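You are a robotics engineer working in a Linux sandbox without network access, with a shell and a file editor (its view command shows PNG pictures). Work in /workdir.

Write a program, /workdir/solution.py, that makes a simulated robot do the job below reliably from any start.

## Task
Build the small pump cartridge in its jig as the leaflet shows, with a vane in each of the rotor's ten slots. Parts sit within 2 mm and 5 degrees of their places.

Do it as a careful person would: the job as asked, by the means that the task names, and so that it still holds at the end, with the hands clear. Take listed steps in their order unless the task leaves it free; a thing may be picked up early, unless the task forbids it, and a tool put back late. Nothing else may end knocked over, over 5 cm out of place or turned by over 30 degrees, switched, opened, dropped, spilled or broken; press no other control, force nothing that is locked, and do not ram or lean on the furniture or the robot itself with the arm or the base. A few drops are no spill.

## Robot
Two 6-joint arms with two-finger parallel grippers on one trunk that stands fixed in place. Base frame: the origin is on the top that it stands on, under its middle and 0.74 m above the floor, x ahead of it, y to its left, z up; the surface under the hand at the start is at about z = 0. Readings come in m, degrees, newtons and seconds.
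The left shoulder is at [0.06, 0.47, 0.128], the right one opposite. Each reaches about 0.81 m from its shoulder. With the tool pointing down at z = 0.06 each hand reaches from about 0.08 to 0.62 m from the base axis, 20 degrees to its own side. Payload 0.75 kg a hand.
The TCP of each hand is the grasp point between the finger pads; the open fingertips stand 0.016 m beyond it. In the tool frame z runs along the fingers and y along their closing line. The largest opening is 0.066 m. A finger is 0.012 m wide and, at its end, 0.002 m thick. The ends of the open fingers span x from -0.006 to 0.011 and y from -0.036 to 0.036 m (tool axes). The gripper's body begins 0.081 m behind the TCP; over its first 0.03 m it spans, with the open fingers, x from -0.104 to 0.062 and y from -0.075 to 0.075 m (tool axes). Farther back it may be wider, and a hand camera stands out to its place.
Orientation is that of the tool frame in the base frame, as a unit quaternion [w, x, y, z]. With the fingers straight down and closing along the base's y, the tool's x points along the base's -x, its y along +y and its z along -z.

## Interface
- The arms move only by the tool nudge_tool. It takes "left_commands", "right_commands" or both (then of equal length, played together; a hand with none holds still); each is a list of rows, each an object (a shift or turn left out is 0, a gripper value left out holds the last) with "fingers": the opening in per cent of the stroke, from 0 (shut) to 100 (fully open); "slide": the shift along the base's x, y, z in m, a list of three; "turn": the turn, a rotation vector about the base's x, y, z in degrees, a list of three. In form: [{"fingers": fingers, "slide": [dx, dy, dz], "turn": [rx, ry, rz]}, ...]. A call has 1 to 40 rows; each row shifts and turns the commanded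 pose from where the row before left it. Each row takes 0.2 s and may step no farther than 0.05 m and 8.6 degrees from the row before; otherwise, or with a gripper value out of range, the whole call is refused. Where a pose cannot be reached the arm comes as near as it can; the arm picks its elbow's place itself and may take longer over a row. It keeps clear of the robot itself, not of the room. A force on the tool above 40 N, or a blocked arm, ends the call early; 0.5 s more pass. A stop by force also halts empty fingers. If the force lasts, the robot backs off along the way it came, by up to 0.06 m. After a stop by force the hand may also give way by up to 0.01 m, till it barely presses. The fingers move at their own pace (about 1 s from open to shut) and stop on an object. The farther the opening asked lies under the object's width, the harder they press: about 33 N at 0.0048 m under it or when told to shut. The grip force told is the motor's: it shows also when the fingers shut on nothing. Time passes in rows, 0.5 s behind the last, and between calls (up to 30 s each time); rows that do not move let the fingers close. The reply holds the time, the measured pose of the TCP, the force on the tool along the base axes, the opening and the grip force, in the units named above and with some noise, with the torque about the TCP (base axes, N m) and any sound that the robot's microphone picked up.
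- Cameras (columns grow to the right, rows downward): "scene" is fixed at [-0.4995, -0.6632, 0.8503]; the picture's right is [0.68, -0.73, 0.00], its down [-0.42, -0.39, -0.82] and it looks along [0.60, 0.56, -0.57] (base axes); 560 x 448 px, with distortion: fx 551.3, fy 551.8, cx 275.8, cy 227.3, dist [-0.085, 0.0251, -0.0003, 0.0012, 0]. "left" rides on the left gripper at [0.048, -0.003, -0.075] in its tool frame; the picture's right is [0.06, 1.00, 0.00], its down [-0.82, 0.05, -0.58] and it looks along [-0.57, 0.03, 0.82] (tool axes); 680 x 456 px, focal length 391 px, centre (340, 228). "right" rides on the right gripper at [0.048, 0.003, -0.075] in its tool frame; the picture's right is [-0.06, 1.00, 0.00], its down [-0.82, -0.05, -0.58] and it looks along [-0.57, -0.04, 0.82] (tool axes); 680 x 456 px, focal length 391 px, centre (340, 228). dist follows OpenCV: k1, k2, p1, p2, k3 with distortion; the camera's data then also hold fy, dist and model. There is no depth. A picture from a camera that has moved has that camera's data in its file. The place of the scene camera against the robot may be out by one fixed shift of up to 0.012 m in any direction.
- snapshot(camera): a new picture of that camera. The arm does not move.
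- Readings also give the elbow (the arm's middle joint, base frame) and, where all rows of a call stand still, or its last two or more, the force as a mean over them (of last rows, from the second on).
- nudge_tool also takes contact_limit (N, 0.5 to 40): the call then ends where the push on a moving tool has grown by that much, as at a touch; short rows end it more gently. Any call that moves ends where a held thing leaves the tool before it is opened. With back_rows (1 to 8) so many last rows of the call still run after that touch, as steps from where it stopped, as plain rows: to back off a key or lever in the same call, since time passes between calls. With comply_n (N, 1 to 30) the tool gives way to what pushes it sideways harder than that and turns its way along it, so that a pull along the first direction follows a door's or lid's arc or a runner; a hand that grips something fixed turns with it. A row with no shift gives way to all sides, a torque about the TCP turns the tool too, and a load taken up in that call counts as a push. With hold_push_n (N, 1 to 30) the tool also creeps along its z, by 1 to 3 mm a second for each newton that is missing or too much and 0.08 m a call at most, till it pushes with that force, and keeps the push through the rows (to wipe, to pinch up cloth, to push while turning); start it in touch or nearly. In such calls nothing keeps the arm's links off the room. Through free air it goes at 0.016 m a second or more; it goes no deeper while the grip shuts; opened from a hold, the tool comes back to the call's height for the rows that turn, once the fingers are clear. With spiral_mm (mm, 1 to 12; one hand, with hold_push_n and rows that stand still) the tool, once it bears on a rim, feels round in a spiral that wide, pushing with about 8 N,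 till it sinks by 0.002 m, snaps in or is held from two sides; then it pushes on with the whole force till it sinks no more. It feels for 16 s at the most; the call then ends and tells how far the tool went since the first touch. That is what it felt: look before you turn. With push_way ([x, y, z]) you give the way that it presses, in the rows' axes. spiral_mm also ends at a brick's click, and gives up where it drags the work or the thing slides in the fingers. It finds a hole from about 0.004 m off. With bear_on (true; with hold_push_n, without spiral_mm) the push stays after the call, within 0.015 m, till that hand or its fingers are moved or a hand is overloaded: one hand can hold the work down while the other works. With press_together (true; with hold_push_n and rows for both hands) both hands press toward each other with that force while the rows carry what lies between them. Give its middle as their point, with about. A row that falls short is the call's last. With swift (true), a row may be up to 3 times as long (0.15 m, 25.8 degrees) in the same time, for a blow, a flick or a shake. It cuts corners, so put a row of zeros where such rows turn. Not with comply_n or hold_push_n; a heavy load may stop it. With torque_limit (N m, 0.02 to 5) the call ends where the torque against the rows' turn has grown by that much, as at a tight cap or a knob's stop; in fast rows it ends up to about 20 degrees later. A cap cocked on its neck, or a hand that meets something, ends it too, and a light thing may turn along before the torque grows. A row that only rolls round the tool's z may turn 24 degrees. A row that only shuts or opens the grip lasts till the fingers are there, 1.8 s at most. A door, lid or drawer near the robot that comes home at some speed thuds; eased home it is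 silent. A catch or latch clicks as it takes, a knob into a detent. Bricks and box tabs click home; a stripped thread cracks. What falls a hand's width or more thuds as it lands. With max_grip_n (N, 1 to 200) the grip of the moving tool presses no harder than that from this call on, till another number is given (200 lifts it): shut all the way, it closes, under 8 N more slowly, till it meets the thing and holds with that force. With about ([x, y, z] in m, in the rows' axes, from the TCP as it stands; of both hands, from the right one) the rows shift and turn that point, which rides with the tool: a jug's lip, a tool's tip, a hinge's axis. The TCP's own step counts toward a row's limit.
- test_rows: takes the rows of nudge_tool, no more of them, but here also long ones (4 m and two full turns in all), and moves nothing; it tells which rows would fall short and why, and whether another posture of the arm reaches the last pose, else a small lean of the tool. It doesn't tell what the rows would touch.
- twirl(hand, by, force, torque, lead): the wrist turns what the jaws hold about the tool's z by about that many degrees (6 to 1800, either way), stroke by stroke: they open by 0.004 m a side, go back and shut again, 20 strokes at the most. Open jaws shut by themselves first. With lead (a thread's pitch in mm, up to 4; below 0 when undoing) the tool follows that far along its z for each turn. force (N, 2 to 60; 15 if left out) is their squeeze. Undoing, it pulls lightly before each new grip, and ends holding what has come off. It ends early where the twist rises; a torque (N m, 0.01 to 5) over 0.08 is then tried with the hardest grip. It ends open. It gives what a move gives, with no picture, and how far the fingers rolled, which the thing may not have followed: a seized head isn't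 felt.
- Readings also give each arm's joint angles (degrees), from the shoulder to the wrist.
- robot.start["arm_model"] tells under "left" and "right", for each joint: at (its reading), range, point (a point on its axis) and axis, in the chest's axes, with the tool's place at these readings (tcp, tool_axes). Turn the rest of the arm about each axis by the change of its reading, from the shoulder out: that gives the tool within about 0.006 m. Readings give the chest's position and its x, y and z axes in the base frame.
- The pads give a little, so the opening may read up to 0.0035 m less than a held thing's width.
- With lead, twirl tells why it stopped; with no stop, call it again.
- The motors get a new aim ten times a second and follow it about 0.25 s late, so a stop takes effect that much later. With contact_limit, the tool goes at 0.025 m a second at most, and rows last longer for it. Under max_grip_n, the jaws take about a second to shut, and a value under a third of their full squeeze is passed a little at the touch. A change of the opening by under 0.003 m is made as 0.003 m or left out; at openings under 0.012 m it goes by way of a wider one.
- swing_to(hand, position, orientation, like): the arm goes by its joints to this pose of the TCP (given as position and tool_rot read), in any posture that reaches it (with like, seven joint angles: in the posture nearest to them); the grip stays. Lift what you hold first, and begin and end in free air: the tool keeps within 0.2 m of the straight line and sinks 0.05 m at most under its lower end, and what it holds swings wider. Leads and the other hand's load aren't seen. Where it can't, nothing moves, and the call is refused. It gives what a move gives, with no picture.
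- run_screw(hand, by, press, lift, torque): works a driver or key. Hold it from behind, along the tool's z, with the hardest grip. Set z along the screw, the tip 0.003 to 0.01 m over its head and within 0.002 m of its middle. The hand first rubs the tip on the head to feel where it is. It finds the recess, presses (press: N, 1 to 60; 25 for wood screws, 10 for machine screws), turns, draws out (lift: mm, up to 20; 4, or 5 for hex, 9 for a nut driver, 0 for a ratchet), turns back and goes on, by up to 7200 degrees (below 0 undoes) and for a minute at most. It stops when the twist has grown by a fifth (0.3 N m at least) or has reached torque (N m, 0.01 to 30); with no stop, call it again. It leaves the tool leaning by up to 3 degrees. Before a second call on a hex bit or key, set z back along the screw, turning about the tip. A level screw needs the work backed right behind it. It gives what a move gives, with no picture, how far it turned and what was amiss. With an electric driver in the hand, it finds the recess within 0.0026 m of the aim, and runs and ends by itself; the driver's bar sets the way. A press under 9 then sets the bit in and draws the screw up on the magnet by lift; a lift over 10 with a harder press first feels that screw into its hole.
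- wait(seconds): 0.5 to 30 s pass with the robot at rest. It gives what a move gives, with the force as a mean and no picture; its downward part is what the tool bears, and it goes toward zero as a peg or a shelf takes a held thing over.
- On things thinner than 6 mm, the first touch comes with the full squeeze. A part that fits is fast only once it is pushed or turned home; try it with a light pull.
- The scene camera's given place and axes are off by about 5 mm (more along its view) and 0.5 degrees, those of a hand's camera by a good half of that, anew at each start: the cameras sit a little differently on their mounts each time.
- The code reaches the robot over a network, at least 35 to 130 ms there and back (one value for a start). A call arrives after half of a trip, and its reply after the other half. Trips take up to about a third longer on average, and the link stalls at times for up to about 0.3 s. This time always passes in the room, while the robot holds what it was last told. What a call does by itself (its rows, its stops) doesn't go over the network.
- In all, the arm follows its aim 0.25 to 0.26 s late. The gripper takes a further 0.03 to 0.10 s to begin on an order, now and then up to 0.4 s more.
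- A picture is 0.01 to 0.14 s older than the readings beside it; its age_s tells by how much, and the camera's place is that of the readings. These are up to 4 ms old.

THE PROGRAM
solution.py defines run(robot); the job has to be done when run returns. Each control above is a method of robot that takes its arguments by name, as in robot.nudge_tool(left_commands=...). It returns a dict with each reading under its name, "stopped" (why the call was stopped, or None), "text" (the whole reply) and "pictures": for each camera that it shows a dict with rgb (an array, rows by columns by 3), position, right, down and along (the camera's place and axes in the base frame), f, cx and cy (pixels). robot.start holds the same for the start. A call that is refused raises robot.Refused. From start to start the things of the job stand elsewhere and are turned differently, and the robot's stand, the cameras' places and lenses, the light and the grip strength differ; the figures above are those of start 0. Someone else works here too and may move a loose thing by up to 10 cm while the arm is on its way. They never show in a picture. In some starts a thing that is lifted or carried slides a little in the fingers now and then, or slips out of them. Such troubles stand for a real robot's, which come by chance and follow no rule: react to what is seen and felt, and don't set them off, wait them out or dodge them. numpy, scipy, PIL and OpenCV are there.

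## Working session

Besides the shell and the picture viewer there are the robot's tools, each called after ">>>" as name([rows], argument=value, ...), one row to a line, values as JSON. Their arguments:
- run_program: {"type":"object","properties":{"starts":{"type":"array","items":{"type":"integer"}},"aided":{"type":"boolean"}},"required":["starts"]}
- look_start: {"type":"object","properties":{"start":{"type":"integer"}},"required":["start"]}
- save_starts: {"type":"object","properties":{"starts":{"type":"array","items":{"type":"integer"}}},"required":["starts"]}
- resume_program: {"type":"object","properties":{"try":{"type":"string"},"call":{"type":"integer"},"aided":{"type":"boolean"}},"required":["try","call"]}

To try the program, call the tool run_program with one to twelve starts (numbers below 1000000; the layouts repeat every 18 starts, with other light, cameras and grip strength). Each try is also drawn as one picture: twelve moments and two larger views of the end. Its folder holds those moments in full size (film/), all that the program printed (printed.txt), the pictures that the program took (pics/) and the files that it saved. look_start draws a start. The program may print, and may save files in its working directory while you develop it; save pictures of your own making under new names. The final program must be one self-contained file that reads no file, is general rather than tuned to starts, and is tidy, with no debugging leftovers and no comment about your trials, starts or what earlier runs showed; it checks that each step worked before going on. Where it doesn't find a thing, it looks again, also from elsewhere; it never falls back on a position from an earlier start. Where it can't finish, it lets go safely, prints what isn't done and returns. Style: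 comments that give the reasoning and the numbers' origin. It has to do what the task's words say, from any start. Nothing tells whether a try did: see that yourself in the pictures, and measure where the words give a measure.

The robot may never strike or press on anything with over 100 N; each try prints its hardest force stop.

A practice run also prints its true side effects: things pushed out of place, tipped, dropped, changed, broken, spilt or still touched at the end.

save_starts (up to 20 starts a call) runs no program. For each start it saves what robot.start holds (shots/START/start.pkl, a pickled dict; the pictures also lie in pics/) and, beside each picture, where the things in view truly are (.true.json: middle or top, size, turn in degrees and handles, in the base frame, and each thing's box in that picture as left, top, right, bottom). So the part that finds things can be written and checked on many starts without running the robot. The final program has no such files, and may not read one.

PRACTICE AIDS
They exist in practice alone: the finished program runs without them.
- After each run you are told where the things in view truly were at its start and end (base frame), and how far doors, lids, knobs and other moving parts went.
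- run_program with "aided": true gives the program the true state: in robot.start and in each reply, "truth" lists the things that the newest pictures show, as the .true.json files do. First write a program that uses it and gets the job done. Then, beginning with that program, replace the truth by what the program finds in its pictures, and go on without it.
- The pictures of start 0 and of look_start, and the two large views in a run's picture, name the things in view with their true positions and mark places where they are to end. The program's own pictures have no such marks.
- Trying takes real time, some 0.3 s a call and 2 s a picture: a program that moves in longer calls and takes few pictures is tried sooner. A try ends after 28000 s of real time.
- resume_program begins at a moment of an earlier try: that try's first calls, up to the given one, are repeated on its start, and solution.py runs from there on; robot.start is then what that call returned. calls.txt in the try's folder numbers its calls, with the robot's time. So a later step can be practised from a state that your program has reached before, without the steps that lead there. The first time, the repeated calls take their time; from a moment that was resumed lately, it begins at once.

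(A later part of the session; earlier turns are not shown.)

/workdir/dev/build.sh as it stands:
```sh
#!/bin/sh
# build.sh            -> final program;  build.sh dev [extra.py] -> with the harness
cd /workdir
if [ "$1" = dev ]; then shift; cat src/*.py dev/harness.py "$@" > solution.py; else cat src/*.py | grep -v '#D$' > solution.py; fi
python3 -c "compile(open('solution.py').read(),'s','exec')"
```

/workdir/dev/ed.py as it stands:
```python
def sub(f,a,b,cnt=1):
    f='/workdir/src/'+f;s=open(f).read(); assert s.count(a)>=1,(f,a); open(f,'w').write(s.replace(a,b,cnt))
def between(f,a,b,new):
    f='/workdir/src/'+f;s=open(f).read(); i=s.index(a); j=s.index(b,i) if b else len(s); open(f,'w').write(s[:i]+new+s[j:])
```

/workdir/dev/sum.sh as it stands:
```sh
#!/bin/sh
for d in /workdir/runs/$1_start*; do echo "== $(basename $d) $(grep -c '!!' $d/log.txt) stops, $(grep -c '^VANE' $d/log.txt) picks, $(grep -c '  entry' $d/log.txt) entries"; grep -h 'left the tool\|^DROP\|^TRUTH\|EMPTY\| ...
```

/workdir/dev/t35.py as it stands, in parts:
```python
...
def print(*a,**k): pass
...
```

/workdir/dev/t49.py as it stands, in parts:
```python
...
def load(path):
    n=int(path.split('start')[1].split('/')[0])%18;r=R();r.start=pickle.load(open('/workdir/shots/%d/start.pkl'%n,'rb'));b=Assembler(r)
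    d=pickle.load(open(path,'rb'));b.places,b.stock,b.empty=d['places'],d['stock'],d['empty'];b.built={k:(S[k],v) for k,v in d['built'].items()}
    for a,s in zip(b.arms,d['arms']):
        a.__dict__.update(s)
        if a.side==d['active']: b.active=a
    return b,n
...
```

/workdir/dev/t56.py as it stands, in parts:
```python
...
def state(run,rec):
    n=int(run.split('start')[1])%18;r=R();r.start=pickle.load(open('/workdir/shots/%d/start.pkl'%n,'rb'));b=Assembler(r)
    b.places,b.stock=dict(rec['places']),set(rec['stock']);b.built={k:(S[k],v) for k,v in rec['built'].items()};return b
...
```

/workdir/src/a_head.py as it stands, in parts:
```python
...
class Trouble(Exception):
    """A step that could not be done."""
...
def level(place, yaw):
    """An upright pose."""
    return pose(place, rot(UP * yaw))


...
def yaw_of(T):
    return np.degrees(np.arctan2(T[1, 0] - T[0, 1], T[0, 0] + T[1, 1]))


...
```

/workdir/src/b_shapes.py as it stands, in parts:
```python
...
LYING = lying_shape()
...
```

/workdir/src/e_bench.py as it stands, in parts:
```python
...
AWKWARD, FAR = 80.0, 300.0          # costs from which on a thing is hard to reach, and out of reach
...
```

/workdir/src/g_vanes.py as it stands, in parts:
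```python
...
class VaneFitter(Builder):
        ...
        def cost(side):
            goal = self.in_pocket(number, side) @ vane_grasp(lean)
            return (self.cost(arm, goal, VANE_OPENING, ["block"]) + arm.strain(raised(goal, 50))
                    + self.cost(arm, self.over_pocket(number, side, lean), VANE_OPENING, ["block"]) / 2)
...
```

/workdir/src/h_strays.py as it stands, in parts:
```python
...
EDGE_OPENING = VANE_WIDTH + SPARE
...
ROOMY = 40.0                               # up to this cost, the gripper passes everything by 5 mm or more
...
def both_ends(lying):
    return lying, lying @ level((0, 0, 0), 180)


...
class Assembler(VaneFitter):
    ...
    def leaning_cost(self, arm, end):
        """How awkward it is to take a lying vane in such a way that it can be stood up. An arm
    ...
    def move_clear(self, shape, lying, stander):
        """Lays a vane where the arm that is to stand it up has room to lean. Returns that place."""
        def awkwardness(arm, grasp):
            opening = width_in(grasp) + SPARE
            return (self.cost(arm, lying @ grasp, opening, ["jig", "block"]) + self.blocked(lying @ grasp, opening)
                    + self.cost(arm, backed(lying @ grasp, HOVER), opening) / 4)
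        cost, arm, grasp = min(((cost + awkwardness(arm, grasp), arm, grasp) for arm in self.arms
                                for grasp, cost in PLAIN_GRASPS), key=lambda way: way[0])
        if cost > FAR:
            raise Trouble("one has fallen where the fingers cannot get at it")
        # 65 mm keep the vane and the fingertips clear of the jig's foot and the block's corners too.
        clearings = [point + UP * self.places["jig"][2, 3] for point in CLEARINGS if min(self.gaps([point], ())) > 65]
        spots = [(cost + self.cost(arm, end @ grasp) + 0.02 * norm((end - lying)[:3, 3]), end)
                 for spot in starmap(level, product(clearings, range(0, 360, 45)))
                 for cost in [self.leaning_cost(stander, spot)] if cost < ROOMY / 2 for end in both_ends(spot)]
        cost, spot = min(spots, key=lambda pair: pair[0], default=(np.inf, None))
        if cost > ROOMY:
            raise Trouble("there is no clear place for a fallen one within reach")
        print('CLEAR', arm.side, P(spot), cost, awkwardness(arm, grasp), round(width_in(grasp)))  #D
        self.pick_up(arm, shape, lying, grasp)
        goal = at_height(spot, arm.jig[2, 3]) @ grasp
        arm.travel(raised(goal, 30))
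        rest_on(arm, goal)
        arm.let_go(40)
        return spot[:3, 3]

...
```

```bash
cd /workdir && sh dev/sum.sh 060 | grep -v 'STATION\|EMPTY\|TRIM\|swing\|None 0\|STRAY? .*(0, ' | cut -c1-125 | head -150
```

```text
== 060_start11 0 stops, 6 picks, 9 entries
 1 DROP vane (275.0 184.0 145.0) jig (272.3 159.9 2.0)
 1 The vanes: it slipped out of the fingers.
 1 TRUTH [([275.0, 175.0, 83.0], 88.0, 0, 34)]
 1 STRAY? [300. 165.  69.] (2, '(316.3 151.6 68.0 y89.6 t0.0)') -0.44
 1 STRAY? [300. 165.  69.] (2, '(316.3 151.6 68.0 y89.6 t0.0)') -0.63
 1 STRAY? [276. 185.  85.] (2, '(276.4 187.4 68.0 y89.6 t0.0)') 0.58
 1 STRAY? [276. 185.  85.] (2, '(277.3 184.8 68.0 y90.4 t0.0)') 0.87
 1 FOUND (2, '(277.3 184.8 68.0 y90.4 t0.0)') views 60 65 cpu 21
 1 RESCUE right False (277.3 184.8 68.0 y90.4 t0.0) 330.8526992792791 7 -90 11.57026014606192
 1 DRAG left (277.3 184.8 68.0 y90.4 t0.0) [  0. -16.   0.] -2
 1 TRUTH [([286.0, 177.0, 68.0], 89.0, 89, 3)]
 1 FOUND (0, '(287.9 187.7 68.0 y-0.1 t0.0)') views 66 69 cpu 6
 1 RESCUE right True (287.9 187.7 68.0 y-0.1 t0.0) inf 7 -90 11.57026014606192
 1 The vanes: there is no clear place for a fallen one within reach.
 1 FOUND (0, '(288.2 187.7 68.0 y-0.4 t0.0)') views 73 76 cpu 6
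 1 RESCUE right True (288.2 187.7 68.0 y-0.4 t0.0) inf 7 -90 11.58556085483098
 1 The vanes: there is no clear place for a fallen one within reach.
 1 FOUND (0, '(288.1 187.2 68.0 y0.4 t0.0)') views 80 82 cpu 3
 1 RESCUE right True (288.1 187.2 68.0 y0.4 t0.0) inf 7 -90 11.573223080952468
 1 The vanes: there is no clear place for a fallen one within reach.
 1 FOUND (0, '(288.0 187.0 68.0 y0.9 t0.0)') views 86 88 cpu 4
 1 RESCUE right True (288.0 187.0 68.0 y0.9 t0.0) inf 7 -90 11.575142762926511
 1 The vanes: there is no clear place for a fallen one within reach.
 1 FOUND (0, '(287.6 187.2 68.0 y0.3 t0.0)') views 92 94 cpu 4
 1 RESCUE right True (287.6 187.2 68.0 y0.3 t0.0) inf 7 -90 11.591545723373434
 1 The vanes: there is no clear place for a fallen one within reach.
 1 FOUND (0, '(287.9 186.9 68.0 y0.7 t0.0)') views 98 100 cpu 3
 1 RESCUE right True (287.9 186.9 68.0 y0.7 t0.0) inf 7 -90 11.583563031317603
 1 The vanes: there is no clear place for a fallen one within reach.
 1 FOUND (0, '(288.3 187.7 68.0 y-0.9 t0.0)') views 104 107 cpu 7
 1 RESCUE right True (288.3 187.7 68.0 y-0.9 t0.0) inf 7 -90 11.586099910677627
 1 The vanes: there is no clear place for a fallen one within reach.
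 1 FOUND (0, '(288.0 187.1 68.0 y0.4 t0.0)') views 111 113 cpu 4
 1 RESCUE right True (288.0 187.1 68.0 y0.4 t0.0) inf 7 -90 11.576656350695146
 1 The vanes: there is no clear place for a fallen one within reach.
 1 Not done: the vanes, the cover, setting the plate square, as 5 of the slots could not be filled.
 1 DONE time 1143.3 124.158242816
== 060_start2 2 stops, 12 picks, 17 entries
 1 DROP vane (302.4 84.5 157.8) jig (277.2 150.9 1.6)
 1 The vanes: it slipped out of the fingers.
 1 TRUTH [([224.0, 63.0, 1.0], 79.0, 90, 3)]
 1 FOUND (0, '(231.3 64.9 1.6 y168.9 t0.0)') views 49 51 cpu 4
 1 DROP vane (343.2 -7.6 157.2) jig (277.3 151.5 2.2)
 1 The vanes: it slipped out of the fingers.
 1 TRUTH [([224.0, 63.0, 1.0], 79.0, 90, 3), ([355.0, -24.0, 1.0], -20.0, 90, 3)]
 1 FOUND (0, '(230.7 63.2 2.2 y167.7 t0.0)') views 64 66 cpu 4
 1 TRUTH [([224.0, 63.0, 1.0], 79.0, 90, 3), ([287.0, -10.0, 44.0], 0.0, 0, 34), ([355.0, -24.0, 1.0], -20.0, 90, 3)]
 1 TRUTH [([224.0, 63.0, 1.0], 79.0, 90, 3), ([355.0, -24.0, 1.0], -20.0, 90, 3), ([327.0, -11.0, 45.0], 0.0, 0, 34)]
 1 FOUND (0, '(362.7 -23.8 2.2 y69.5 t0.0)') views 101 103 cpu 4
 1 RESCUE right True (362.7 -23.8 2.2 y69.5 t0.0) 117.88015754425629 7 -90 10.943998542776034
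 1 CLEAR right (260.0 -160.0 2.2 y-45.0 t0.0) 16.946235219786367 81.12241234813602 34
 1 TRUTH [([224.0, 63.0, 1.0], 79.0, 90, 3), ([353.0, -23.0, 1.0], -14.0, 90, 3)]
 1 TRUTH [([220.0, 63.0, 1.0], 78.0, 90, 3), ([353.0, -23.0, 1.0], -14.0, 90, 3)]
 1 TRUTH [([211.0, 65.0, 1.0], 70.0, 90, 3), ([256.0, -164.0, 1.0], -134.0, 90, 3)]
 1 FOUND (0, '(257.5 -161.7 5.4 y134.3 t0.0)') views 106 108 cpu 3
 1 RESCUE right True (257.5 -161.7 5.4 y134.3 t0.0) 2.5473756705772783 7 -90 11.779998542776035
 1 TRUTH [([211.0, 65.0, 1.0], 70.0, 90, 3), ([333.0, -12.0, 38.0], -1.0, 179, 34)]
 1 TRUTH [([211.0, 65.0, 1.0], 70.0, 90, 3), ([334.0, -14.0, 35.0], -1.0, 179, 34)]
 1 TRUTH [([211.0, 65.0, 1.0], 70.0, 90, 3), ([334.0, -14.0, 37.0], -1.0, 179, 34)]
 1 TRUTH [([211.0, 65.0, 1.0], 70.0, 90, 3), ([334.0, -12.0, 37.0], -1.0, 179, 34)]
 1 TRUTH [([211.0, 65.0, 1.0], 70.0, 90, 3), ([334.0, -14.0, 36.0], -1.0, 179, 34)]
 1 TRUTH [([211.0, 65.0, 1.0], 70.0, 90, 3), ([332.0, -13.0, 36.0], -1.0, 179, 35)]
 1 The vanes: it does not go in.
 1 TRUTH [([211.0, 65.0, 1.0], 70.0, 90, 3), ([357.0, -5.0, 1.0], -85.0, 90, 3)]
 1 FOUND (0, '(358.7 -5.1 5.4 y4.8 t0.0)') views 126 128 cpu 4
 1 RESCUE right True (358.7 -5.1 5.4 y4.8 t0.0) 108.75643579852965 7 -90 6.992556281645088
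 1 CLEAR right (300.0 -240.0 5.4 y-90.0 t0.0) 12.688598176545405 0.7942863453478461 10
 1 TRUTH [([211.0, 65.0, 1.0], 70.0, 90, 3), ([297.0, -240.0, 1.0], -179.0, 90, 3)]
 1 FOUND (0, '(299.6 -237.8 5.4 y91.9 t0.0)') views 131 133 cpu 3
 1 RESCUE right True (299.6 -237.8 5.4 y91.9 t0.0) 2.685270488820741 2 -90 12.355974347757936
 1 TRUTH [([211.0, 65.0, 1.0], 70.0, 90, 3), ([258.0, -19.0, 40.0], 15.0, 179, 34)]
 1 TRUTH [([211.0, 65.0, 1.0], 70.0, 90, 3), ([259.0, -16.0, 21.0], 16.0, 180, 34)]
 1 TRUTH [([209.0, 69.0, 1.0], 79.0, 90, 3), ([255.0, 173.0, 49.0], 123.0, 180, 34)]
 1 STRAY? [274. 182.  78.] (4, '(272.8 165.6 71.6 y-111.5 t0.0)') -0.13
 1 FOUND (0, '(215.6 68.9 1.7 y168.2 t0.0)') views 152 164 cpu 40
 1 RESCUE right True (215.6 68.9 1.7 y168.2 t0.0) inf 2 -90 10.252680857555681
 1 The vanes: there is no clear place for a fallen one within reach.
 1 FOUND (0, '(214.7 70.5 1.7 y166.1 t0.0)') views 168 170 cpu 4
 1 RESCUE right True (214.7 70.5 1.7 y166.1 t0.0) 535.4749857557504 2 -90 10.203373517488394
 1 CLEAR left (140.0 80.0 1.7 y135.0 t0.0) 22.222010932507196 5.220635005913763 10
 1 TRUTH [([134.0, 81.0, 1.0], 45.0, 90, 3), ([255.0, 173.0, 49.0], 123.0, 180, 34)]
 1 FOUND (0, '(140.6 81.1 1.7 y134.3 t0.0)') views 173 175 cpu 4
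 1 RESCUE right True (140.6 81.1 1.7 y134.3 t0.0) 10.629851156286293 2 -90 10.203373517488394
 1 TRUTH [([266.0, -13.0, 37.0], -165.0, 179, 34), ([255.0, 173.0, 49.0], 123.0, 180, 34)]
 1 TRUTH [([257.0, -10.0, 39.0], -163.0, 178, 35), ([255.0, 173.0, 49.0], 123.0, 180, 34)]
 1 TRUTH [([259.0, -10.0, 21.0], -164.0, 180, 34), ([255.0, 173.0, 49.0], 123.0, 180, 34)]
 1 TRUTH [([254.0, 171.0, 49.0], -52.0, 180, 34), ([244.0, 158.0, 49.0], 161.0, 180, 34)]
 1 SQUARE 0.8
 1 The pump cartridge is built.
 1 DONE time 2164.1 203.026426675
== 060_start4 1 stops, 12 picks, 16 entries
 1 DROP vane (261.6 -38.4 153.8) jig (263.5 1.0 2.5)
 1 The vanes: it slipped out of the fingers.
 1 TRUTH [([270.0, -94.0, 5.0], -90.0, 90, 10)]
 1 STRAY? [261. -93.   4.] (3, '(269.9 -93.6 2.4 y71.1 t0.0)') -0.04
 1 STRAY? [261. -93.   4.] (1, '(263.4 -94.5 2.4 y89.1 t0.0)') 0.72
 1 FOUND (1, '(263.4 -94.5 2.4 y89.1 t0.0)') views 45 48 cpu 7
 1 DROP vane (229.7 -69.1 154.9) jig (264.4 0.5 1.3)
 1 The vanes: it slipped out of the fingers.
 1 TRUTH [([337.0, -109.0, 1.0], 84.0, 90, 3), ([270.0, -94.0, 5.0], -90.0, 90, 10)]
 1 STRAY? [262. -92.   3.] (1, '(263.8 -92.2 1.3 y90.9 t0.0)') 0.3
 1 STRAY? [262. -92.   3.] (1, '(263.8 -92.2 1.3 y90.9 t0.0)') 0.74
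 1 FOUND (1, '(263.8 -92.2 1.3 y90.9 t0.0)') views 61 64 cpu 7
 1 FOUND (0, '(331.7 -107.5 1.6 y174.7 t0.0)') views 96 98 cpu 3
 1 RESCUE right True (331.7 -107.5 1.6 y-5.3 t0.0) 511.27428317454826 7 -90 7.557396261982747
 1 CLEAR right (300.0 -120.0 1.6 y-90.0 t0.0) 10.025711809008063 3.5630351573981995 10
 1 TRUTH [([306.0, -119.0, 1.0], 179.0, 90, 3), ([270.0, -94.0, 5.0], -90.0, 90, 10)]
 1 FOUND (0, '(299.9 -118.2 1.6 y89.7 t0.0)') views 101 103 cpu 4
 1 RESCUE right True (299.9 -118.2 1.6 y89.7 t0.0) 10.725485051814447 7 -90 6.562132435731948
 1 TRUTH [([215.0, -194.0, 44.0], 29.0, 2, 34), ([270.0, -94.0, 5.0], -90.0, 90, 10)]
 1 STRAY? [271. -83.   2.] (1, '(263.3 -92.0 0.8 y90.1 t0.0)') 0.92
 1 FOUND (1, '(263.3 -92.0 0.8 y90.1 t0.0)') views 119 124 cpu 10
 1 RESCUE right False (263.3 -92.0 0.8 y90.1 t0.0) 102.75376209850593 7 -90 12.202514142186292
 1 DRAG right (263.3 -92.0 0.8 y90.1 t0.0) [ 0. 16.  0.] 0
 1 TRUTH [([255.0, -93.0, 1.0], -1.0, 90, 3)]
 1 FOUND (0, '(249.4 -92.1 1.1 y89.3 t0.0)') views 125 127 cpu 4
 1 RESCUE right True (249.4 -92.1 1.1 y89.3 t0.0) 105.7901400525982 7 -90 7.183471422582869
 1 CLEAR right (260.0 -120.0 1.1 y135.0 t0.0) 9.872581201125024 1.4802056744525993 10
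 1 TRUTH [([265.0, -122.0, 1.0], 45.0, 90, 3)]
 1 FOUND (0, '(259.8 -121.3 1.0 y134.8 t0.0)') views 130 132 cpu 4
 1 RESCUE right True (259.8 -121.3 1.0 y134.8 t0.0) 9.595109599894222 7 -90 6.5553879428517545
 1 TRUTH [([214.0, -192.0, 41.0], -151.0, 178, 34)]
 1 TRUTH [([218.0, -192.0, 21.0], -151.0, 180, 34)]
 1 TRUTH [([286.0, -20.0, 49.0], -52.0, 180, 34)]
 1 SQUARE 0.1
 1 The pump cartridge is built.
 1 DONE time 1787.6 128.074035184
== 060_start8 14 stops, 12 picks, 16 entries
 1  !! t122.1 left stopped in row 4 (left hand): the held thing left the tool; the commanded pose is now the measured one {} 
 1 The rotor: it slipped out of the fingers.
 1 The ring: the fingers do not get down beside it.
 1 DROP vane (152.6 -90.7 157.1) jig (256.1 53.9 1.9)
 1 The vanes: it slipped out of the fingers.
 1 TRUTH [([152.0, -128.0, 17.0], -176.0, 90, 3)]
 1 FOUND (0, '(139.1 -124.7 17.4 y94.5 t0.0)') views 59 61 cpu 5
 1 DROP vane (153.8 -162.6 154.8) jig (256.2 53.9 2.2)
 1 The vanes: it slipped out of the fingers.
 1 TRUTH [([153.0, -129.0, 17.0], -176.0, 90, 3), ([151.0, -165.0, 21.0], 98.0, 90, 10)]
 1 FOUND (0, '(140.0 -125.2 16.2 y95.3 t0.0)') views 77 79 cpu 5
 1 FOUND (0, '(139.5 -125.2 16.9 y94.6 t0.0)') views 99 101 cpu 4
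 1 RESCUE right True (139.5 -125.2 16.9 y94.6 t0.0) 104.42327527843044 5 90 19.92455103512171
 1 CLEAR right (260.0 -120.0 2.9 y135.0 t0.0) 8.347442588931296 11.298111707146306 10
 1 TRUTH [([153.0, -128.0, 17.0], -176.0, 90, 3), ([151.0, -163.0, 21.0], 151.0, 90, 10)]
 1 TRUTH [([273.0, -124.0, 1.0], -136.0, 90, 3), ([154.0, -162.0, 21.0], 96.0, 90, 10)]
 1 FOUND (0, '(260.2 -120.9 2.9 y134.7 t0.0)') views 104 106 cpu 4
 1 RESCUE right True (260.2 -120.9 2.9 y134.7 t0.0) 9.008210627235876 5 90 19.45747500145208
 1 TRUTH [([141.0, -202.0, 40.0], 147.0, 2, 34), ([154.0, -162.0, 21.0], 96.0, 90, 10)]
 1 TRUTH [([152.0, -162.0, 21.0], 93.0, 90, 10)]
 1 STRAY? [257.  21.  70.] (1, '(271.4 17.4 68.8 y156.7 t0.0)') -0.19
```

```bash
cd /workdir/dev && cat > e.py <<'E'
from ed import *
f='h_strays.py'
sub(f,'''        """Lays a vane where the arm that is to stand it up has room to lean. Returns that place."""
''','''        """Lays a vane where the arm that is to stand it up has room to lean, or else where that
        arm can move it on. Returns that place."""
        def onward(spot):
            return min(self.leaning_cost(stander, spot), ROOMY + self.cost(stander, spot @ grasp, EDGE_OPENING))

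''')
sub(f,'''for cost in [self.leaning_cost(stander, spot)] if cost < ROOMY / 2 for end in both_ends(spot)]''','''for cost in [onward(spot)] if cost < AWKWARD for end in both_ends(spot)]''')
sub(f,'''        if cost > ROOMY:
            raise Trouble("there is no clear''','''        if cost > AWKWARD + ROOMY:
            raise Trouble("there is no clear''')
E
python3 e.py; cat > t62.py <<'E'
from t56 import *
class Done(Exception): pass
for run,n,T in (('060_start11',65,level((287.9,187.7,68),-.1)),('060_start2',151,level((215.6,68.9,1.7),168.2)),('060_start2',100,level((362.7,-23.8,2.2),69.5)),('060_start4',95,level((331.7,-107.5,1.6),-5.3))):
    rec=pickle.load(open('/workdir/runs/%s/stray%03d.pkl'%(run,n),'rb'));b=state(run,rec)
    P=lambda T:'(%.0f %.0f %.0f y%.0f)'%(*T[:3,3],yaw_of(T))
    def pick(arm,shape,lying,grasp): raise Done
    b.pick_up=pick;t=time.time()
    try: b.move_clear(LYING,T,b.arms[1])
    except Done: print(run,'ok',round(time.time()-t,1))
    except Trouble as e: print(run,e)
E
python3 t62.py; cd ..; sh dev/sum.sh 060 | grep -v 'STATION\|EMPTY\|TRIM\|swing\|None 0\|STRAY\|TRUTH' | awk '/060_start8/{f=1} f' | cut -c1-125 | tail -n 14; grep -h '!!' runs/060_start8/log.txt | cut -c1-110 | uniq -c -f 3
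```

```text
CLEAR left (340.0 0.0 2.0 y135.0 t0.0) 47.197912377798964 2.1509903622652224 10
060_start11 ok 4.4
CLEAR left (180.0 0.0 1.7 y180.0 t0.0) 65.64011986000521 3.0191282649138422 10
060_start2 ok 3.8
CLEAR right (260.0 -160.0 2.2 y-90.0 t0.0) 13.20784212856799 23.688293694033042 34
060_start2 ok 3.2
CLEAR right (300.0 -200.0 1.6 y-90.0 t0.0) 14.756414347541906 5.409549329442511 10
060_start4 ok 2.6
 1 CLEAR right (260.0 -120.0 2.9 y135.0 t0.0) 8.347442588931296 11.298111707146306 10
 1 FOUND (0, '(260.2 -120.9 2.9 y134.7 t0.0)') views 104 106 cpu 4
 1 RESCUE right True (260.2 -120.9 2.9 y134.7 t0.0) 9.008210627235876 5 90 19.45747500145208
 1 FOUND (1, '(137.7 -158.7 16.6 y135.5 t0.0)') views 121 129 cpu 31
 1 RESCUE right False (137.7 -158.7 16.6 y135.5 t0.0) 101.5573574406563 5 90 22.344198439195807
 1 DRAG right (137.7 -158.7 16.6 y135.5 t0.0) [ 0. 16.  0.] -4
 1 FOUND (0, '(127.4 -172.8 16.9 y137.6 t0.0)') views 130 132 cpu 5
 1 RESCUE right True (127.4 -172.8 16.9 y137.6 t0.0) 103.61760606857442 5 90 19.654932364105882
 1 CLEAR right (220.0 -200.0 2.6 y90.0 t0.0) 10.431412377865945 3.771227554824324 10
 1 FOUND (0, '(218.1 -200.0 2.6 y90.1 t0.0)') views 135 137 cpu 4
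 1 RESCUE right True (218.1 -200.0 2.6 y90.1 t0.0) 10.114685309290714 5 90 18.71984722411068
 1 SQUARE 0.1
 1 The pump cartridge is built.
 1 DONE time 1642.2 143.62859127
      1  !! t122.1 left stopped in row 4 (left hand): the held thing left the tool; the commanded pose is now the meas
      1  !! t191.6 left row 9 (row 9: the arm would meet the robot's body; short by 0.008 m and 0.0 degrees) {} (145.2
      1  !! t192.4 left row 1 (row 1: the arm would meet the robot's body; short by 0.008 m and 0.0 degrees) {} (145.5
      1  !! t193.2 left row 1 (row 1: the arm would meet the robot's body; short by 0.004 m and 1.0 degrees) {} (145.5
      2  !! t194.8 left row 1 (row 1: the arm would meet the robot's body; short by 0.004 m and 1.0 degrees) {} (145.3
      2  !! t196.3 left row 1 (row 1: the arm would meet the robot's body; short by 0.004 m and 1.0 degrees) {} (145.2
      2  !! t197.9 left row 1 (row 1: the arm would meet the robot's body; short by 0.004 m and 1.0 degrees) {} (145.1
      2  !! t199.4 left row 1 (row 1: the arm would meet the robot's body; short by 0.004 m and 1.0 degrees) {} (145.0
      1  !! t201.0 left row 1 (row 1: the arm would meet the robot's body; short by 0.004 m and 1.0 degrees) {} (145.1
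      1  !! t201.7 left row 1 (row 1: the arm would meet the robot's body; short by 0.004 m and 1.0 degrees) {} (145.0
```

```bash
cd /workdir && sh dev/build.sh && cp -r src old/src_061 && cp solution.py old/solution_061.py && wc -l solution.py && awk 'length>120{print "LONG "FNR": "length}' solution.py; grep -n '#D\|print(\|open(\|pickle\|TODO\| $' solution.py; grep -n -i 'start[s ]\|trial\|earlier run\|tried\|truth' solution.py | grep '#\|"""' | cut -c1-170; python3 - <<'E'
import ast,re,builtins,symtable
s=open('/workdir/solution.py').read();t=ast.parse(s)
names=[]
for n in ast.walk(t):
    if isinstance(n,(ast.FunctionDef,ast.ClassDef)): names.append(n.name)
for n in t.body:
    if isinstance(n,ast.Assign):
        names+=[x.id for tg in n.targets for x in ast.walk(tg) if isinstance(x,ast.Name)]
    if isinstance(n,(ast.Import,ast.ImportFrom)): names+=[a.asname or a.name for a in n.names]
print('unused',[n for n in set(names) if len(re.findall(r'\b'+n+r'\b',s))<2])
g={};exec(compile(s,'s','exec'),g)
def walk(tb):
    for y in tb.get_symbols():
        if y.is_global() and y.is_referenced() and y.get_name() not in g and not hasattr(builtins,y.get_name()): print('UNDEFINED',tb.get_name(),y.get_name())
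    for c in tb.get_children(): walk(c)
walk(symtable.symtable(s,'s','exec'))
for f in ast.walk(t):
    if isinstance(f,ast.FunctionDef):
        st={x.id for x in ast.walk(f) if isinstance(x,ast.Name) and isinstance(x.ctx,ast.Store)}|{a.arg for a in f.args.args}
        ld={x.id for x in ast.walk(f) if isinstance(x,ast.Name) and isinstance(x.ctx,ast.Load)}
        u=st-ld-{'_','self'}
        if u: print('unused local',f.name,u)
attrs={x.attr for x in ast.walk(t) if isinstance(x,ast.Attribute) and isinstance(x.value,ast.Name) and x.value.id in('self','arm','view','cell') and isinstance(x.ctx,ast.Load)}
defd={x.attr for x in ast.walk(t) if isinstance(x,ast.Attribute) and isinstance(x.ctx,ast.Store)}|set(names)
print('unknown attrs',attrs-defd)
E
sed -n '/^def rest_on/,/^def both_ends/p;/def is_credible/,/def identify/p;/def move_clear/,/def tipped_cost/p' solution.py
```

```text
2146 solution.py
36:        print(f"{subject}: {trouble}.")
2141:        print("The pump cartridge is built.")
2143:        print(f"Not done: {', '.join(name for name, _ in steps)}, as {trouble}.")
355:# How many pixels to each side a fit looks for an edge, round by round; WIDE may start 4 mm off.
1985:        arm.shunned.append(lying @ grasp)   # if the vane is still there afterwards, it is tried another way
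unused []
UNDEFINED top x
UNDEFINED top y
UNDEFINED top angle
UNDEFINED top z
UNDEFINED top way
UNDEFINED top yaw
UNDEFINED top lean
UNDEFINED top along
unknown attrs set()
def rest_on(arm, goal):
    """Comes down till the fingertips rest lightly on what is there. A leaning hand presses
    with over 4 N for each mm, so it feels its way."""
    for (height, tolerance), _ in product(((12, 1.5), (4, 0.6)), range(6)):
        if arm.force[2] < 12:   # friction shows as up to 8 N
            arm.come_down(raised(goal, height), tolerance, tries=1)
    for _ in range(6):
        arm.creep(np.r_[-2 * UP, 0, 0, 0])
        if arm.force[2] > 8:
            break


def both_ends(lying):
    def is_credible(self, shape, T):
        """Whether a vane could rest so. The leaflet's drawing and the loose cover are full of lines
        like a propped one's, and the ring's side mirrors streaks like an upright one's."""
        others, height = self.bodies(), (T - self.places["jig"])[2, 3]
        by_jig, by_cover = (norm((T - self.places[name])[:2, 3]) < RING_RADIUS + 20 for name in ("jig", "cover"))
        mimicked = (shape is not LYING and (by_cover and not by_jig or T[0, 3] > LEAFLET + 30)
                    or shape is ON_END and by_jig and height < PLATE_TOP)
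        borne = height < JIG_TOP / 2 or is_solid(apply(T, -2 * UP), others)
        return borne and not mimicked and has_room(shape, T, others)

    def see_stray(self, view, shape, near, radius):
        slack = ON_ITS_BED if shape is LYING else ON_A_PROP
        sighting = view.find(shape, near, radius, slack, 8, self.bodies(), cell=1.0)
        score = sighting.score if stands_out(view, shape, sighting.pose) else min(0.2, sighting.score)
        return Sighting(upright(sighting.pose), score, sighting.seen)

    def strays_in(self, view, point, radius, shapes):
        """What looks like a vane round a point, on the stack, the jig's foot, the block or the bench."""
        jig, block = upright(self.places["jig"]), upright(self.places["block"])
        beds = (raised(jig, STACK_TOP), 46), (raised(jig, JIG_TOP), 80), (raised(block, BLOCK_TOP), 80), (jig, np.inf)
        for shape, (bed, extent) in product(shapes, beds):
            frame = bed if extent < radius else pose((*point[:2], bed[2, 3]))
            step, count, cell = (6, 4, 1.0) if shape is LYING else (9, 8, 1.3)
            for merit, guess in view.search(end_stopped(shape), frame, min(extent, radius),
                                            np.arange(0, shape.period, step), count, cell):
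                if merit > 0 and self.is_credible(shape, guess):
                    sighting = self.see_stray(view, shape, guess, 5)
                    if sighting.score > FAIR and sighting.seen >= 50 and self.is_credible(shape, sighting.pose):
                        yield Stray(shape, sighting.pose, sighting.score)

    def identify(self, arm, point, earlier):
    def move_clear(self, shape, lying, stander):
        """Lays a vane where the arm that is to stand it up has room to lean, or else where that
        arm can move it on. Returns that place."""
        def onward(spot):
            return min(self.leaning_cost(stander, spot), ROOMY + self.cost(stander, spot @ grasp, EDGE_OPENING))

        def awkwardness(arm, grasp):
            opening = width_in(grasp) + SPARE
            return (self.cost(arm, lying @ grasp, opening, ["jig", "block"]) + self.blocked(lying @ grasp, opening)
                    + self.cost(arm, backed(lying @ grasp, HOVER), opening) / 4)
        cost, arm, grasp = min(((cost + awkwardness(arm, grasp), arm, grasp) for arm in self.arms
                                for grasp, cost in PLAIN_GRASPS), key=lambda way: way[0])
        if cost > FAR:
            raise Trouble("one has fallen where the fingers cannot get at it")
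        # 65 mm keep the vane and the fingertips clear of the jig's foot and the block's corners too.
        clearings = [point + UP * self.places["jig"][2, 3] for point in CLEARINGS if min(self.gaps([point], ())) > 65]
        spots = [(cost + self.cost(arm, end @ grasp) + 0.02 * norm((end - lying)[:3, 3]), end)
                 for spot in starmap(level, product(clearings, range(0, 360, 45)))
                 for cost in [onward(spot)] if cost < AWKWARD for end in both_ends(spot)]
        cost, spot = min(spots, key=lambda pair: pair[0], default=(np.inf, None))
        if cost > AWKWARD + ROOMY:
            raise Trouble("there is no clear place for a fallen one within reach")
        self.pick_up(arm, shape, lying, grasp)
        goal = at_height(spot, arm.jig[2, 3]) @ grasp
        arm.travel(raised(goal, 30))
        rest_on(arm, goal)
        arm.let_go(40)
        return spot[:3, 3]

    def tipped_cost(self, arm, number, side):
```

>>> run_program(starts=[226,227,228,229,230,231,232,233,234,235,236,237])

```text
start 226: the program ran to its end; ended at 1211 s after 699 calls; force stops 0; side effects: none; picture: runs/061_start226/film.png
truly, at the start (base frame, m): slotted rotor middle [0.317, -0.075, 0.017], turned -81.0 degrees; small cam ring middle [0.065, 0.143, 0.017], turned -80.0 degrees; inlet cover middle [0.348, 0.116, 0.014], turned 25.0 degrees; small vane middle [0.11, -0.166, 0.021], turned -20.0 degrees; small vane middle [0.1, -0.194, 0.021], turned -20.0 degrees; small vane middle [0.09, -0.222, 0.021], turned -20.0 degrees; small vane middle [0.08, -0.251, 0.021], turned -20.0 degrees; small vane middle [0.07, -0.279, 0.021], turned -20.0 degrees; small vane middle [0.146, -0.179, 0.021], turned -20.0 degrees; small vane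 middle [0.136, -0.207, 0.021], turned -20.0 degrees; small vane middle [0.126, -0.235, 0.021], turned -20.0 degrees; small vane middle [0.116, -0.263, 0.021], turned -20.0 degrees; small vane middle [0.106, -0.292, 0.021], turned -20.0 degrees; lid middle [0.57, 0.51, 0.153], turned -80.0 degrees; penetrating oil can middle [0.57, 0.51, 0.081], turned -80.0 degrees; vane block middle [0.108, -0.229, 0.008], turned -110.0 degrees
truly, at the end (base frame, m): small cam ring middle [0.22, -0.05, 0.049], turned 90.0 degrees; inlet cover middle [0.22, -0.05, 0.08], turned -90.0 degrees; vane block middle [0.106, -0.234, 0.008], turned -109.0 degrees; leaflet middle [0.515, -0.228, 0.133], turned -85.0 degrees; outlet plate middle [0.22, -0.05, 0.041], turned -90.0 degrees; box of nitrile gloves middle [0.57, -0.58, 0.033], turned -98.0 degrees
The pump cartridge is built.

start 227: the program ran to its end; ended at 1121 s after 649 calls; force stops 0; side effects: none; picture: runs/061_start227/film.png
truly, at the start (base frame, m): slotted rotor middle [0.195, 0.345, 0.017], turned -82.0 degrees; small cam ring middle [0.302, 0.509, 0.017], turned 72.0 degrees; inlet cover middle [0.417, 0.143, 0.014], turned 173.0 degrees; small vane middle [0.219, 0.046, 0.021], turned -3.0 degrees; small vane middle [0.218, 0.016, 0.021], turned -3.0 degrees; small vane middle [0.216, -0.014, 0.021], turned -3.0 degrees; small vane middle [0.214, -0.044, 0.021], turned -3.0 degrees; small vane middle [0.213, -0.073, 0.021], turned -3.0 degrees; small vane middle [0.257, 0.044, 0.021], turned -3.0 degrees; small vane middle [0.256, 0.014, 0.021], turned -3.0 degrees; small vane middle [0.254, -0.016, 0.021], turned -3.0 degrees; small vane middle [0.252, -0.046, 0.021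], turned -3.0 degrees; vane block middle [0.235, -0.015, 0.008], turned -93.0 degrees; outlet plate middle [0.27, 0.15, 0.041], turned -90.0 degrees; leaflet middle [0.586, 0.065, 0.133], turned -89.0 degrees
truly, at the end (base frame, m): small cam ring middle [0.27, 0.15, 0.049], turned 89.0 degrees; inlet cover middle [0.27, 0.15, 0.08], turned -91.0 degrees; outlet plate middle [0.27, 0.15, 0.041], turned -91.0 degrees; box of nitrile gloves middle [0.62, -0.38, 0.033], turned -98.0 degrees; vane block middle [0.233, -0.008, 0.008], turned -94.0 degrees
The pump cartridge is built.

start 228: the program ran to its end; ended at 948 s after 588 calls; force stops 0; side effects: none; picture: runs/061_start228/film.png
truly, at the start (base frame, m): slotted rotor middle [0.263, 0.272, 0.017], turned 156.0 degrees; small cam ring middle [0.093, 0.148, 0.017], turned 167.0 degrees; inlet cover middle [0.387, 0.082, 0.014], turned -99.0 degrees; small vane middle [0.257, -0.024, 0.021], turned -31.0 degrees; small vane middle [0.241, -0.05, 0.021], turned -31.0 degrees; small vane middle [0.226, -0.076, 0.021], turned -31.0 degrees; small vane middle [0.21, -0.101, 0.021], turned -31.0 degrees; small vane middle [0.194, -0.127, 0.021], turned -31.0 degrees; small vane middle [0.289, -0.044, 0.021], turned -31.0 degrees; small vane middle [0.274, -0.07, 0.021], turned -31.0 degrees; small vane middle [0.258, -0.095, 0.021], turned -31.0 degrees; small vane middle [0.242, -0.121, 0.021], turned -31.0 degrees; small vane middle [0.227, -0.147, 0.021], turned -31.0 degrees; outlet plate middle [0.27, 0.15, 0.041], turned -90.0 degrees; vane block middle [0.242, -0.086, 0.008], turned -121.0 degrees; leaflet middle [0.584, 0.142, 0.133], turned -84.0 degrees
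truly, at the end (base frame, m): small cam ring middle [0.27, 0.149, 0.049], turned 91.0 degrees; inlet cover middle [0.27, 0.15, 0.08], turned 91.0 degrees; outlet plate middle [0.27, 0.15, 0.041], turned -89.0 degrees; vane block middle [0.236, -0.093, 0.008], turned -121.0 degrees; box of nitrile gloves middle [0.62, -0.38, 0.033], turned -98.0 degrees; leaflet middle [0.584, 0.142, 0.133], turned -84.0 degrees
The pump cartridge is built.

start 229: the program ran to its end; ended at 1000 s after 586 calls; force stops 0; side effects: none; picture: runs/061_start229/film.png
truly, at the start (base frame, m): slotted rotor middle [0.091, 0.081, 0.017], turned -116.0 degrees; small cam ring middle [0.251, 0.24, 0.017], turned 156.0 degrees; inlet cover middle [0.457, 0.316, 0.014], turned -124.0 degrees; lid middle [0.62, 0.61, 0.153], turned -80.0 degrees; penetrating oil can middle [0.62, 0.61, 0.081], turned -80.0 degrees; box of nitrile gloves middle [0.62, -0.48, 0.033], turned -98.0 degrees; vane block middle [0.26, -0.174, 0.008], turned -91.0 degrees; leaflet middle [0.496, -0.128, 0.133], turned -97.0 degrees
truly, at the end (base frame, m): small cam ring middle [0.27, 0.05, 0.049], turned 88.0 degrees; inlet cover middle [0.27, 0.05, 0.08], turned 88.0 degrees; vane block middle [0.262, -0.173, 0.008], turned -91.0 degrees; leaflet middle [0.496, -0.128, 0.133], turned -97.0 degrees; outlet plate middle [0.27, 0.05, 0.041], turned -92.0 degrees; box of nitrile gloves middle [0.62, -0.48, 0.033], turned -98.0 degrees; lid middle [0.62, 0.61, 0.153], turned -80.0 degrees
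The rotor: it is no longer where it was.
The cover: it slipped out of the fingers.
The pump cartridge is built.

start 230: the program ran to its end; ended at 897 s after 554 calls; force stops 0; side effects: none; picture: runs/061_start230/film.png
truly, at the start (base frame, m): slotted rotor middle [0.348, 0.165, 0.017], turned -52.0 degrees; small cam ring middle [0.33, 0.306, 0.017], turned -48.0 degrees; inlet cover middle [0.05, 0.153, 0.014], turned 161.0 degrees; small vane middle [0.221, -0.082, 0.021], turned -15.0 degrees; small vane middle [0.213, -0.111, 0.021], turned -15.0 degrees; small vane middle [0.205, -0.14, 0.021], turned -15.0 degrees; small vane middle [0.197, -0.169, 0.021], turned -15.0 degrees; small vane middle [0.265, -0.063, 0.021], turned -15.0 degrees; small vane middle [0.25, -0.12, 0.021], turned -15.0 degrees; small vane middle [0.242, -0.149, 0.021], turned -15.0 degrees; small vane middle [0.234, -0.178, 0.021], turned -15.0 degrees; outlet plate middle [0.22, 0.1, 0.041], turned -90.0 degrees; leaflet middle [0.554, 0.048, 0.133], turned -91.0 degrees; vane block middle [0.231, -0.116, 0.008], turned -105.0 degrees; box of nitrile gloves middle [0.57, -0.43, 0.033], turned -98.0 degrees
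truly, at the end (base frame, m): small cam ring middle [0.22, 0.1, 0.049], turned -89.0 degrees; inlet cover middle [0.22, 0.1, 0.08], turned -89.0 degrees; vane block middle [0.23, -0.121, 0.008], turned -105.0 degrees; outlet plate middle [0.22, 0.1, 0.041], turned -89.0 degrees; box of nitrile gloves middle [0.57, -0.43, 0.033], turned -98.0 degrees
The rotor: the fingers shut to 0.0 mm instead of 62.0 mm.
The pump cartridge is built.

start 231: the program ran to its end; ended at 949 s after 554 calls; force stops 0; side effects: none; picture: runs/061_start231/film.png
truly, at the start (base frame, m): slotted rotor middle [0.128, 0.049, 0.017], turned 19.0 degrees; small cam ring middle [0.226, 0.189, 0.017], turned 147.0 degrees; inlet cover middle [0.414, 0.302, 0.014], turned -167.0 degrees; small vane middle [0.315, -0.076, 0.021], turned 19.0 degrees; small vane middle [0.325, -0.104, 0.021], turned 19.0 degrees; small vane middle [0.335, -0.133, 0.021], turned 19.0 degrees; small vane middle [0.345, -0.161, 0.021], turned 19.0 degrees; small vane middle [0.355, -0.189, 0.021], turned 19.0 degrees; small vane middle [0.351, -0.063, 0.021], turned 19.0 degrees; small vane middle [0.361, -0.092, 0.021], turned 19.0 degrees; small vane middle [0.371, -0.12, 0.021], turned 19.0 degrees; small vane middle [0.381, -0.148, 0.021], turned 19.0 degrees; small vane middle [0.391, -0.177, 0.021], turned 19.0 degrees; outlet plate middle [0.27, 0.05, 0.041], turned -90.0 degrees; leaflet middle [0.548, -0.064, 0.133], turned -91.0 degrees; vane block middle [0.353, -0.126, 0.008], turned -71.0 degrees
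truly, at the end (base frame, m): small cam ring middle [0.27, 0.05, 0.049], turned 90.0 degrees; inlet cover middle [0.27, 0.05, 0.08], turned 90.0 degrees; vane block middle [0.354, -0.126, 0.008], turned -71.0 degrees; outlet plate middle [0.27, 0.05, 0.041], turned -90.0 degrees; box of nitrile gloves middle [0.62, -0.48, 0.033], turned -98.0 degrees
The pump cartridge is built.

start 232: the program ran to its end; ended at 1062 s after 628 calls; force stops 0; side effects: none; picture: runs/061_start232/film.png
truly, at the start (base frame, m): slotted rotor middle [0.309, 0.013, 0.017], turned 10.0 degrees; small cam ring middle [0.293, 0.378, 0.017], turned -160.0 degrees; inlet cover middle [0.26, 0.134, 0.014], turned -101.0 degrees; small vane middle [0.054, -0.092, 0.021], turned 6.0 degrees; small vane middle [0.057, -0.122, 0.021], turned 6.0 degrees; small vane middle [0.06, -0.152, 0.021], turned 6.0 degrees; small vane middle [0.063, -0.182, 0.021], turned 6.0 degrees; small vane middle [0.067, -0.211, 0.021], turned 6.0 degrees; small vane middle [0.092, -0.088, 0.021], turned 6.0 degrees; small vane middle [0.095, -0.118, 0.021], turned 6.0 degrees; small vane middle [0.098, -0.148, 0.021], turned 6.0 degrees; small vane middle [0.101, -0.178, 0.021], turned 6.0 degrees; small vane middle [0.104, -0.207, 0.021], turned 6.0 degrees; lid middle [0.52, 0.56, 0.153], turned -80.0 degrees; penetrating oil can middle [0.52, 0.56, 0.081], turned -80.0 degrees; box of nitrile gloves middle [0.52, -0.53, 0.033], turned -98.0 degrees
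truly, at the end (base frame, m): small cam ring middle [0.17, 0.0, 0.049], turned 90.0 degrees; inlet cover middle [0.17, 0.0, 0.08], turned -90.0 degrees; lid middle [0.52, 0.56, 0.153], turned -80.0 degrees; box of nitrile gloves middle [0.52, -0.53, 0.033], turned -98.0 degrees; penetrating oil can middle [0.52, 0.56, 0.081], turned -80.0 degrees; vane block middle [0.079, -0.15, 0.008], turned -84.0 degrees; leaflet middle [0.484, -0.061, 0.133], turned -90.0 degrees
The rotor: it is no longer where it was.
The pump cartridge is built.

start 233: the program ran to its end; ended at 992 s after 581 calls; force stops 0; side effects: none; picture: runs/061_start233/film.png
truly, at the start (base frame, m): slotted rotor middle [0.197, 0.288, 0.017], turned 168.0 degrees; small cam ring middle [0.127, 0.077, 0.017], turned 71.0 degrees; inlet cover middle [0.368, 0.197, 0.014], turned -119.0 degrees; small vane middle [0.174, -0.081, 0.021], turned 12.0 degrees; small vane middle [0.181, -0.11, 0.021], turned 12.0 degrees; small vane middle [0.187, -0.139, 0.021], turned 12.0 degrees; small vane middle [0.193, -0.169, 0.021], turned 12.0 degrees; small vane middle [0.199, -0.198, 0.021], turned 12.0 degrees; small vane middle [0.212, -0.073, 0.021], turned 12.0 degrees; small vane middle [0.218, -0.102, 0.021], turned 12.0 degrees; small vane middle [0.224, -0.132, 0.021], turned 12.0 degrees; small vane middle [0.23, -0.161, 0.021], turned 12.0 degrees; small vane middle [0.236, -0.19, 0.021], turned 12.0 degrees; outlet plate middle [0.27, 0.05, 0.041], turned -90.0 degrees; vane block middle [0.205, -0.136, 0.008], turned -78.0 degrees; leaflet middle [0.551, -0.022, 0.133], turned -87.0 degrees
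truly, at the end (base frame, m): small cam ring middle [0.27, 0.05, 0.049], turned 89.0 degrees; inlet cover middle [0.27, 0.05, 0.08], turned 89.0 degrees; vane block middle [0.206, -0.137, 0.008], turned -78.0 degrees; outlet plate middle [0.27, 0.05, 0.041], turned -91.0 degrees; box of nitrile gloves middle [0.62, -0.48, 0.033], turned -98.0 degrees
The pump cartridge is built.

start 234: the program ran to its end; ended at 1033 s after 594 calls; force stops 0; side effects: none; picture: runs/061_start234/film.png
truly, at the start (base frame, m): slotted rotor middle [0.333, 0.179, 0.017], turned 109.0 degrees; small cam ring middle [0.122, 0.123, 0.017], turned 135.0 degrees; inlet cover middle [0.39, 0.047, 0.014], turned 22.0 degrees; small vane middle [0.156, -0.067, 0.021], turned 19.0 degrees; small vane middle [0.166, -0.096, 0.021], turned 19.0 degrees; small vane middle [0.175, -0.124, 0.021], turned 19.0 degrees; small vane middle [0.185, -0.152, 0.021], turned 19.0 degrees; small vane middle [0.195, -0.181, 0.021], turned 19.0 degrees; small vane middle [0.192, -0.055, 0.021], turned 19.0 degrees; small vane middle [0.201, -0.083, 0.021], turned 19.0 degrees; small vane middle [0.211, -0.112, 0.021], turned 19.0 degrees; small vane middle [0.221, -0.14, 0.021], turned 19.0 degrees; small vane middle [0.231, -0.168, 0.021], turned 19.0 degrees; outlet plate middle [0.27, 0.05, 0.041], turned -90.0 degrees; leaflet middle [0.573, 0.087, 0.133], turned -91.0 degrees; vane block middle [0.193, -0.118, 0.008], turned -71.0 degrees
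truly, at the end (base frame, m): small cam ring middle [0.27, 0.05, 0.049], turned -88.0 degrees; inlet cover middle [0.27, 0.05, 0.08], turned -88.0 degrees; vane block middle [0.196, -0.119, 0.008], turned -72.0 degrees; outlet plate middle [0.27, 0.05, 0.041], turned -88.0 degrees; box of nitrile gloves middle [0.62, -0.48, 0.033], turned -98.0 degrees; lid middle [0.62, 0.61, 0.153], turned -80.0 degrees
The pump cartridge is built.

start 235: the program ran to its end; ended at 914 s after 529 calls; force stops 0; side effects: none; picture: runs/061_start235/film.png
truly, at the start (base frame, m): slotted rotor middle [0.461, 0.345, 0.017], turned -161.0 degrees; small cam ring middle [0.206, 0.384, 0.017], turned 45.0 degrees; inlet cover middle [0.397, 0.178, 0.014], turned 62.0 degrees; small vane middle [0.114, 0.05, 0.021], turned -4.0 degrees; small vane middle [0.112, 0.02, 0.021], turned -4.0 degrees; small vane middle [0.11, -0.01, 0.021], turned -4.0 degrees; small vane middle [0.108, -0.04, 0.021], turned -4.0 degrees; small vane middle [0.105, -0.07, 0.021], turned -4.0 degrees; small vane middle [0.152, 0.047, 0.021], turned -4.0 degrees; small vane middle [0.15, 0.017, 0.021], turned -4.0 degrees; small vane middle [0.148, -0.013, 0.021], turned -4.0 degrees; small vane middle [0.146, -0.043, 0.021], turned -4.0 degrees; small vane middle [0.143, -0.073, 0.021], turned -4.0 degrees; outlet plate middle [0.27, 0.05, 0.041], turned -90.0 degrees; leaflet middle [0.605, -0.026, 0.133], turned -91.0 degrees; vane block middle [0.129, -0.011, 0.008], turned -94.0 degrees
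truly, at the end (base frame, m): small cam ring middle [0.27, 0.05, 0.049], turned -90.0 degrees; inlet cover middle [0.27, 0.05, 0.08], turned -90.0 degrees; outlet plate middle [0.27, 0.05, 0.041], turned -90.0 degrees; box of nitrile gloves middle [0.62, -0.48, 0.033], turned -98.0 degrees; lid middle [0.62, 0.61, 0.153], turned -80.0 degrees
The pump cartridge is built.

start 236: the program ran to its end; ended at 1028 s after 595 calls; force stops 0; side effects: none; picture: runs/061_start236/film.png
truly, at the start (base frame, m): slotted rotor middle [0.063, 0.178, 0.017], turned 92.0 degrees; small cam ring middle [0.438, 0.478, 0.017], turned 107.0 degrees; inlet cover middle [0.279, 0.34, 0.014], turned -89.0 degrees; small vane middle [0.29, 0.046, 0.021], turned -1.0 degrees; small vane middle [0.289, 0.016, 0.021], turned -1.0 degrees; small vane middle [0.289, -0.014, 0.021], turned -1.0 degrees; small vane middle [0.288, -0.044, 0.021], turned -1.0 degrees; small vane middle [0.287, -0.074, 0.021], turned -1.0 degrees; small vane middle [0.328, 0.045, 0.021], turned -1.0 degrees; small vane middle [0.327, 0.015, 0.021], turned -1.0 degrees; small vane middle [0.327, -0.015, 0.021], turned -1.0 degrees; small vane middle [0.326, -0.045, 0.021], turned -1.0 degrees; small vane middle [0.325, -0.075, 0.021], turned -1.0 degrees; outlet plate middle [0.27, 0.15, 0.041], turned -90.0 degrees; leaflet middle [0.525, 0.127, 0.133], turned -105.0 degrees; vane block middle [0.308, -0.015, 0.008], turned -91.0 degrees
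truly, at the end (base frame, m): small cam ring middle [0.27, 0.15, 0.049], turned 90.0 degrees; inlet cover middle [0.27, 0.15, 0.08], turned -90.0 degrees; outlet plate middle [0.27, 0.15, 0.041], turned -90.0 degrees; leaflet middle [0.525, 0.127, 0.133], turned -105.0 degrees; box of nitrile gloves middle [0.62, -0.38, 0.033], turned -98.0 degrees; vane block middle [0.308, -0.012, 0.008], turned -91.0 degrees
The pump cartridge is built.

start 237: the program ran to its end; ended at 822 s after 494 calls; force stops 0; side effects: none; picture: runs/061_start237/film.png
truly, at the start (base frame, m): slotted rotor middle [0.201, 0.313, 0.017], turned 138.0 degrees; small cam ring middle [0.318, 0.413, 0.017], turned 97.0 degrees; inlet cover middle [0.349, 0.208, 0.014], turned 50.0 degrees; small vane middle [0.102, 0.045, 0.021], turned 21.0 degrees; small vane middle [0.113, 0.017, 0.021], turned 21.0 degrees; small vane middle [0.124, -0.011, 0.021], turned 21.0 degrees; small vane middle [0.135, -0.039, 0.021], turned 21.0 degrees; small vane middle [0.138, 0.059, 0.021], turned 21.0 degrees; small vane middle [0.149, 0.031, 0.021], turned 21.0 degrees; small vane middle [0.16, 0.003, 0.021], turned 21.0 degrees; small vane middle [0.17, -0.025, 0.021], turned 21.0 degrees; small vane middle [0.181, -0.053, 0.021], turned 21.0 degrees; box of nitrile gloves middle [0.57, -0.38, 0.033], turned -98.0 degrees; outlet plate middle [0.22, 0.15, 0.041], turned -90.0 degrees; leaflet middle [0.544, 0.085, 0.133], turned -93.0 degrees
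truly, at the end (base frame, m): small cam ring middle [0.22, 0.15, 0.049], turned 89.0 degrees; inlet cover middle [0.22, 0.15, 0.08], turned 89.0 degrees; outlet plate middle [0.22, 0.15, 0.041], turned -91.0 degrees; box of nitrile gloves middle [0.57, -0.38, 0.033], turned -98.0 degrees; leaflet middle [0.544, 0.085, 0.133], turned -93.0 degrees
The pump cartridge is built.
```

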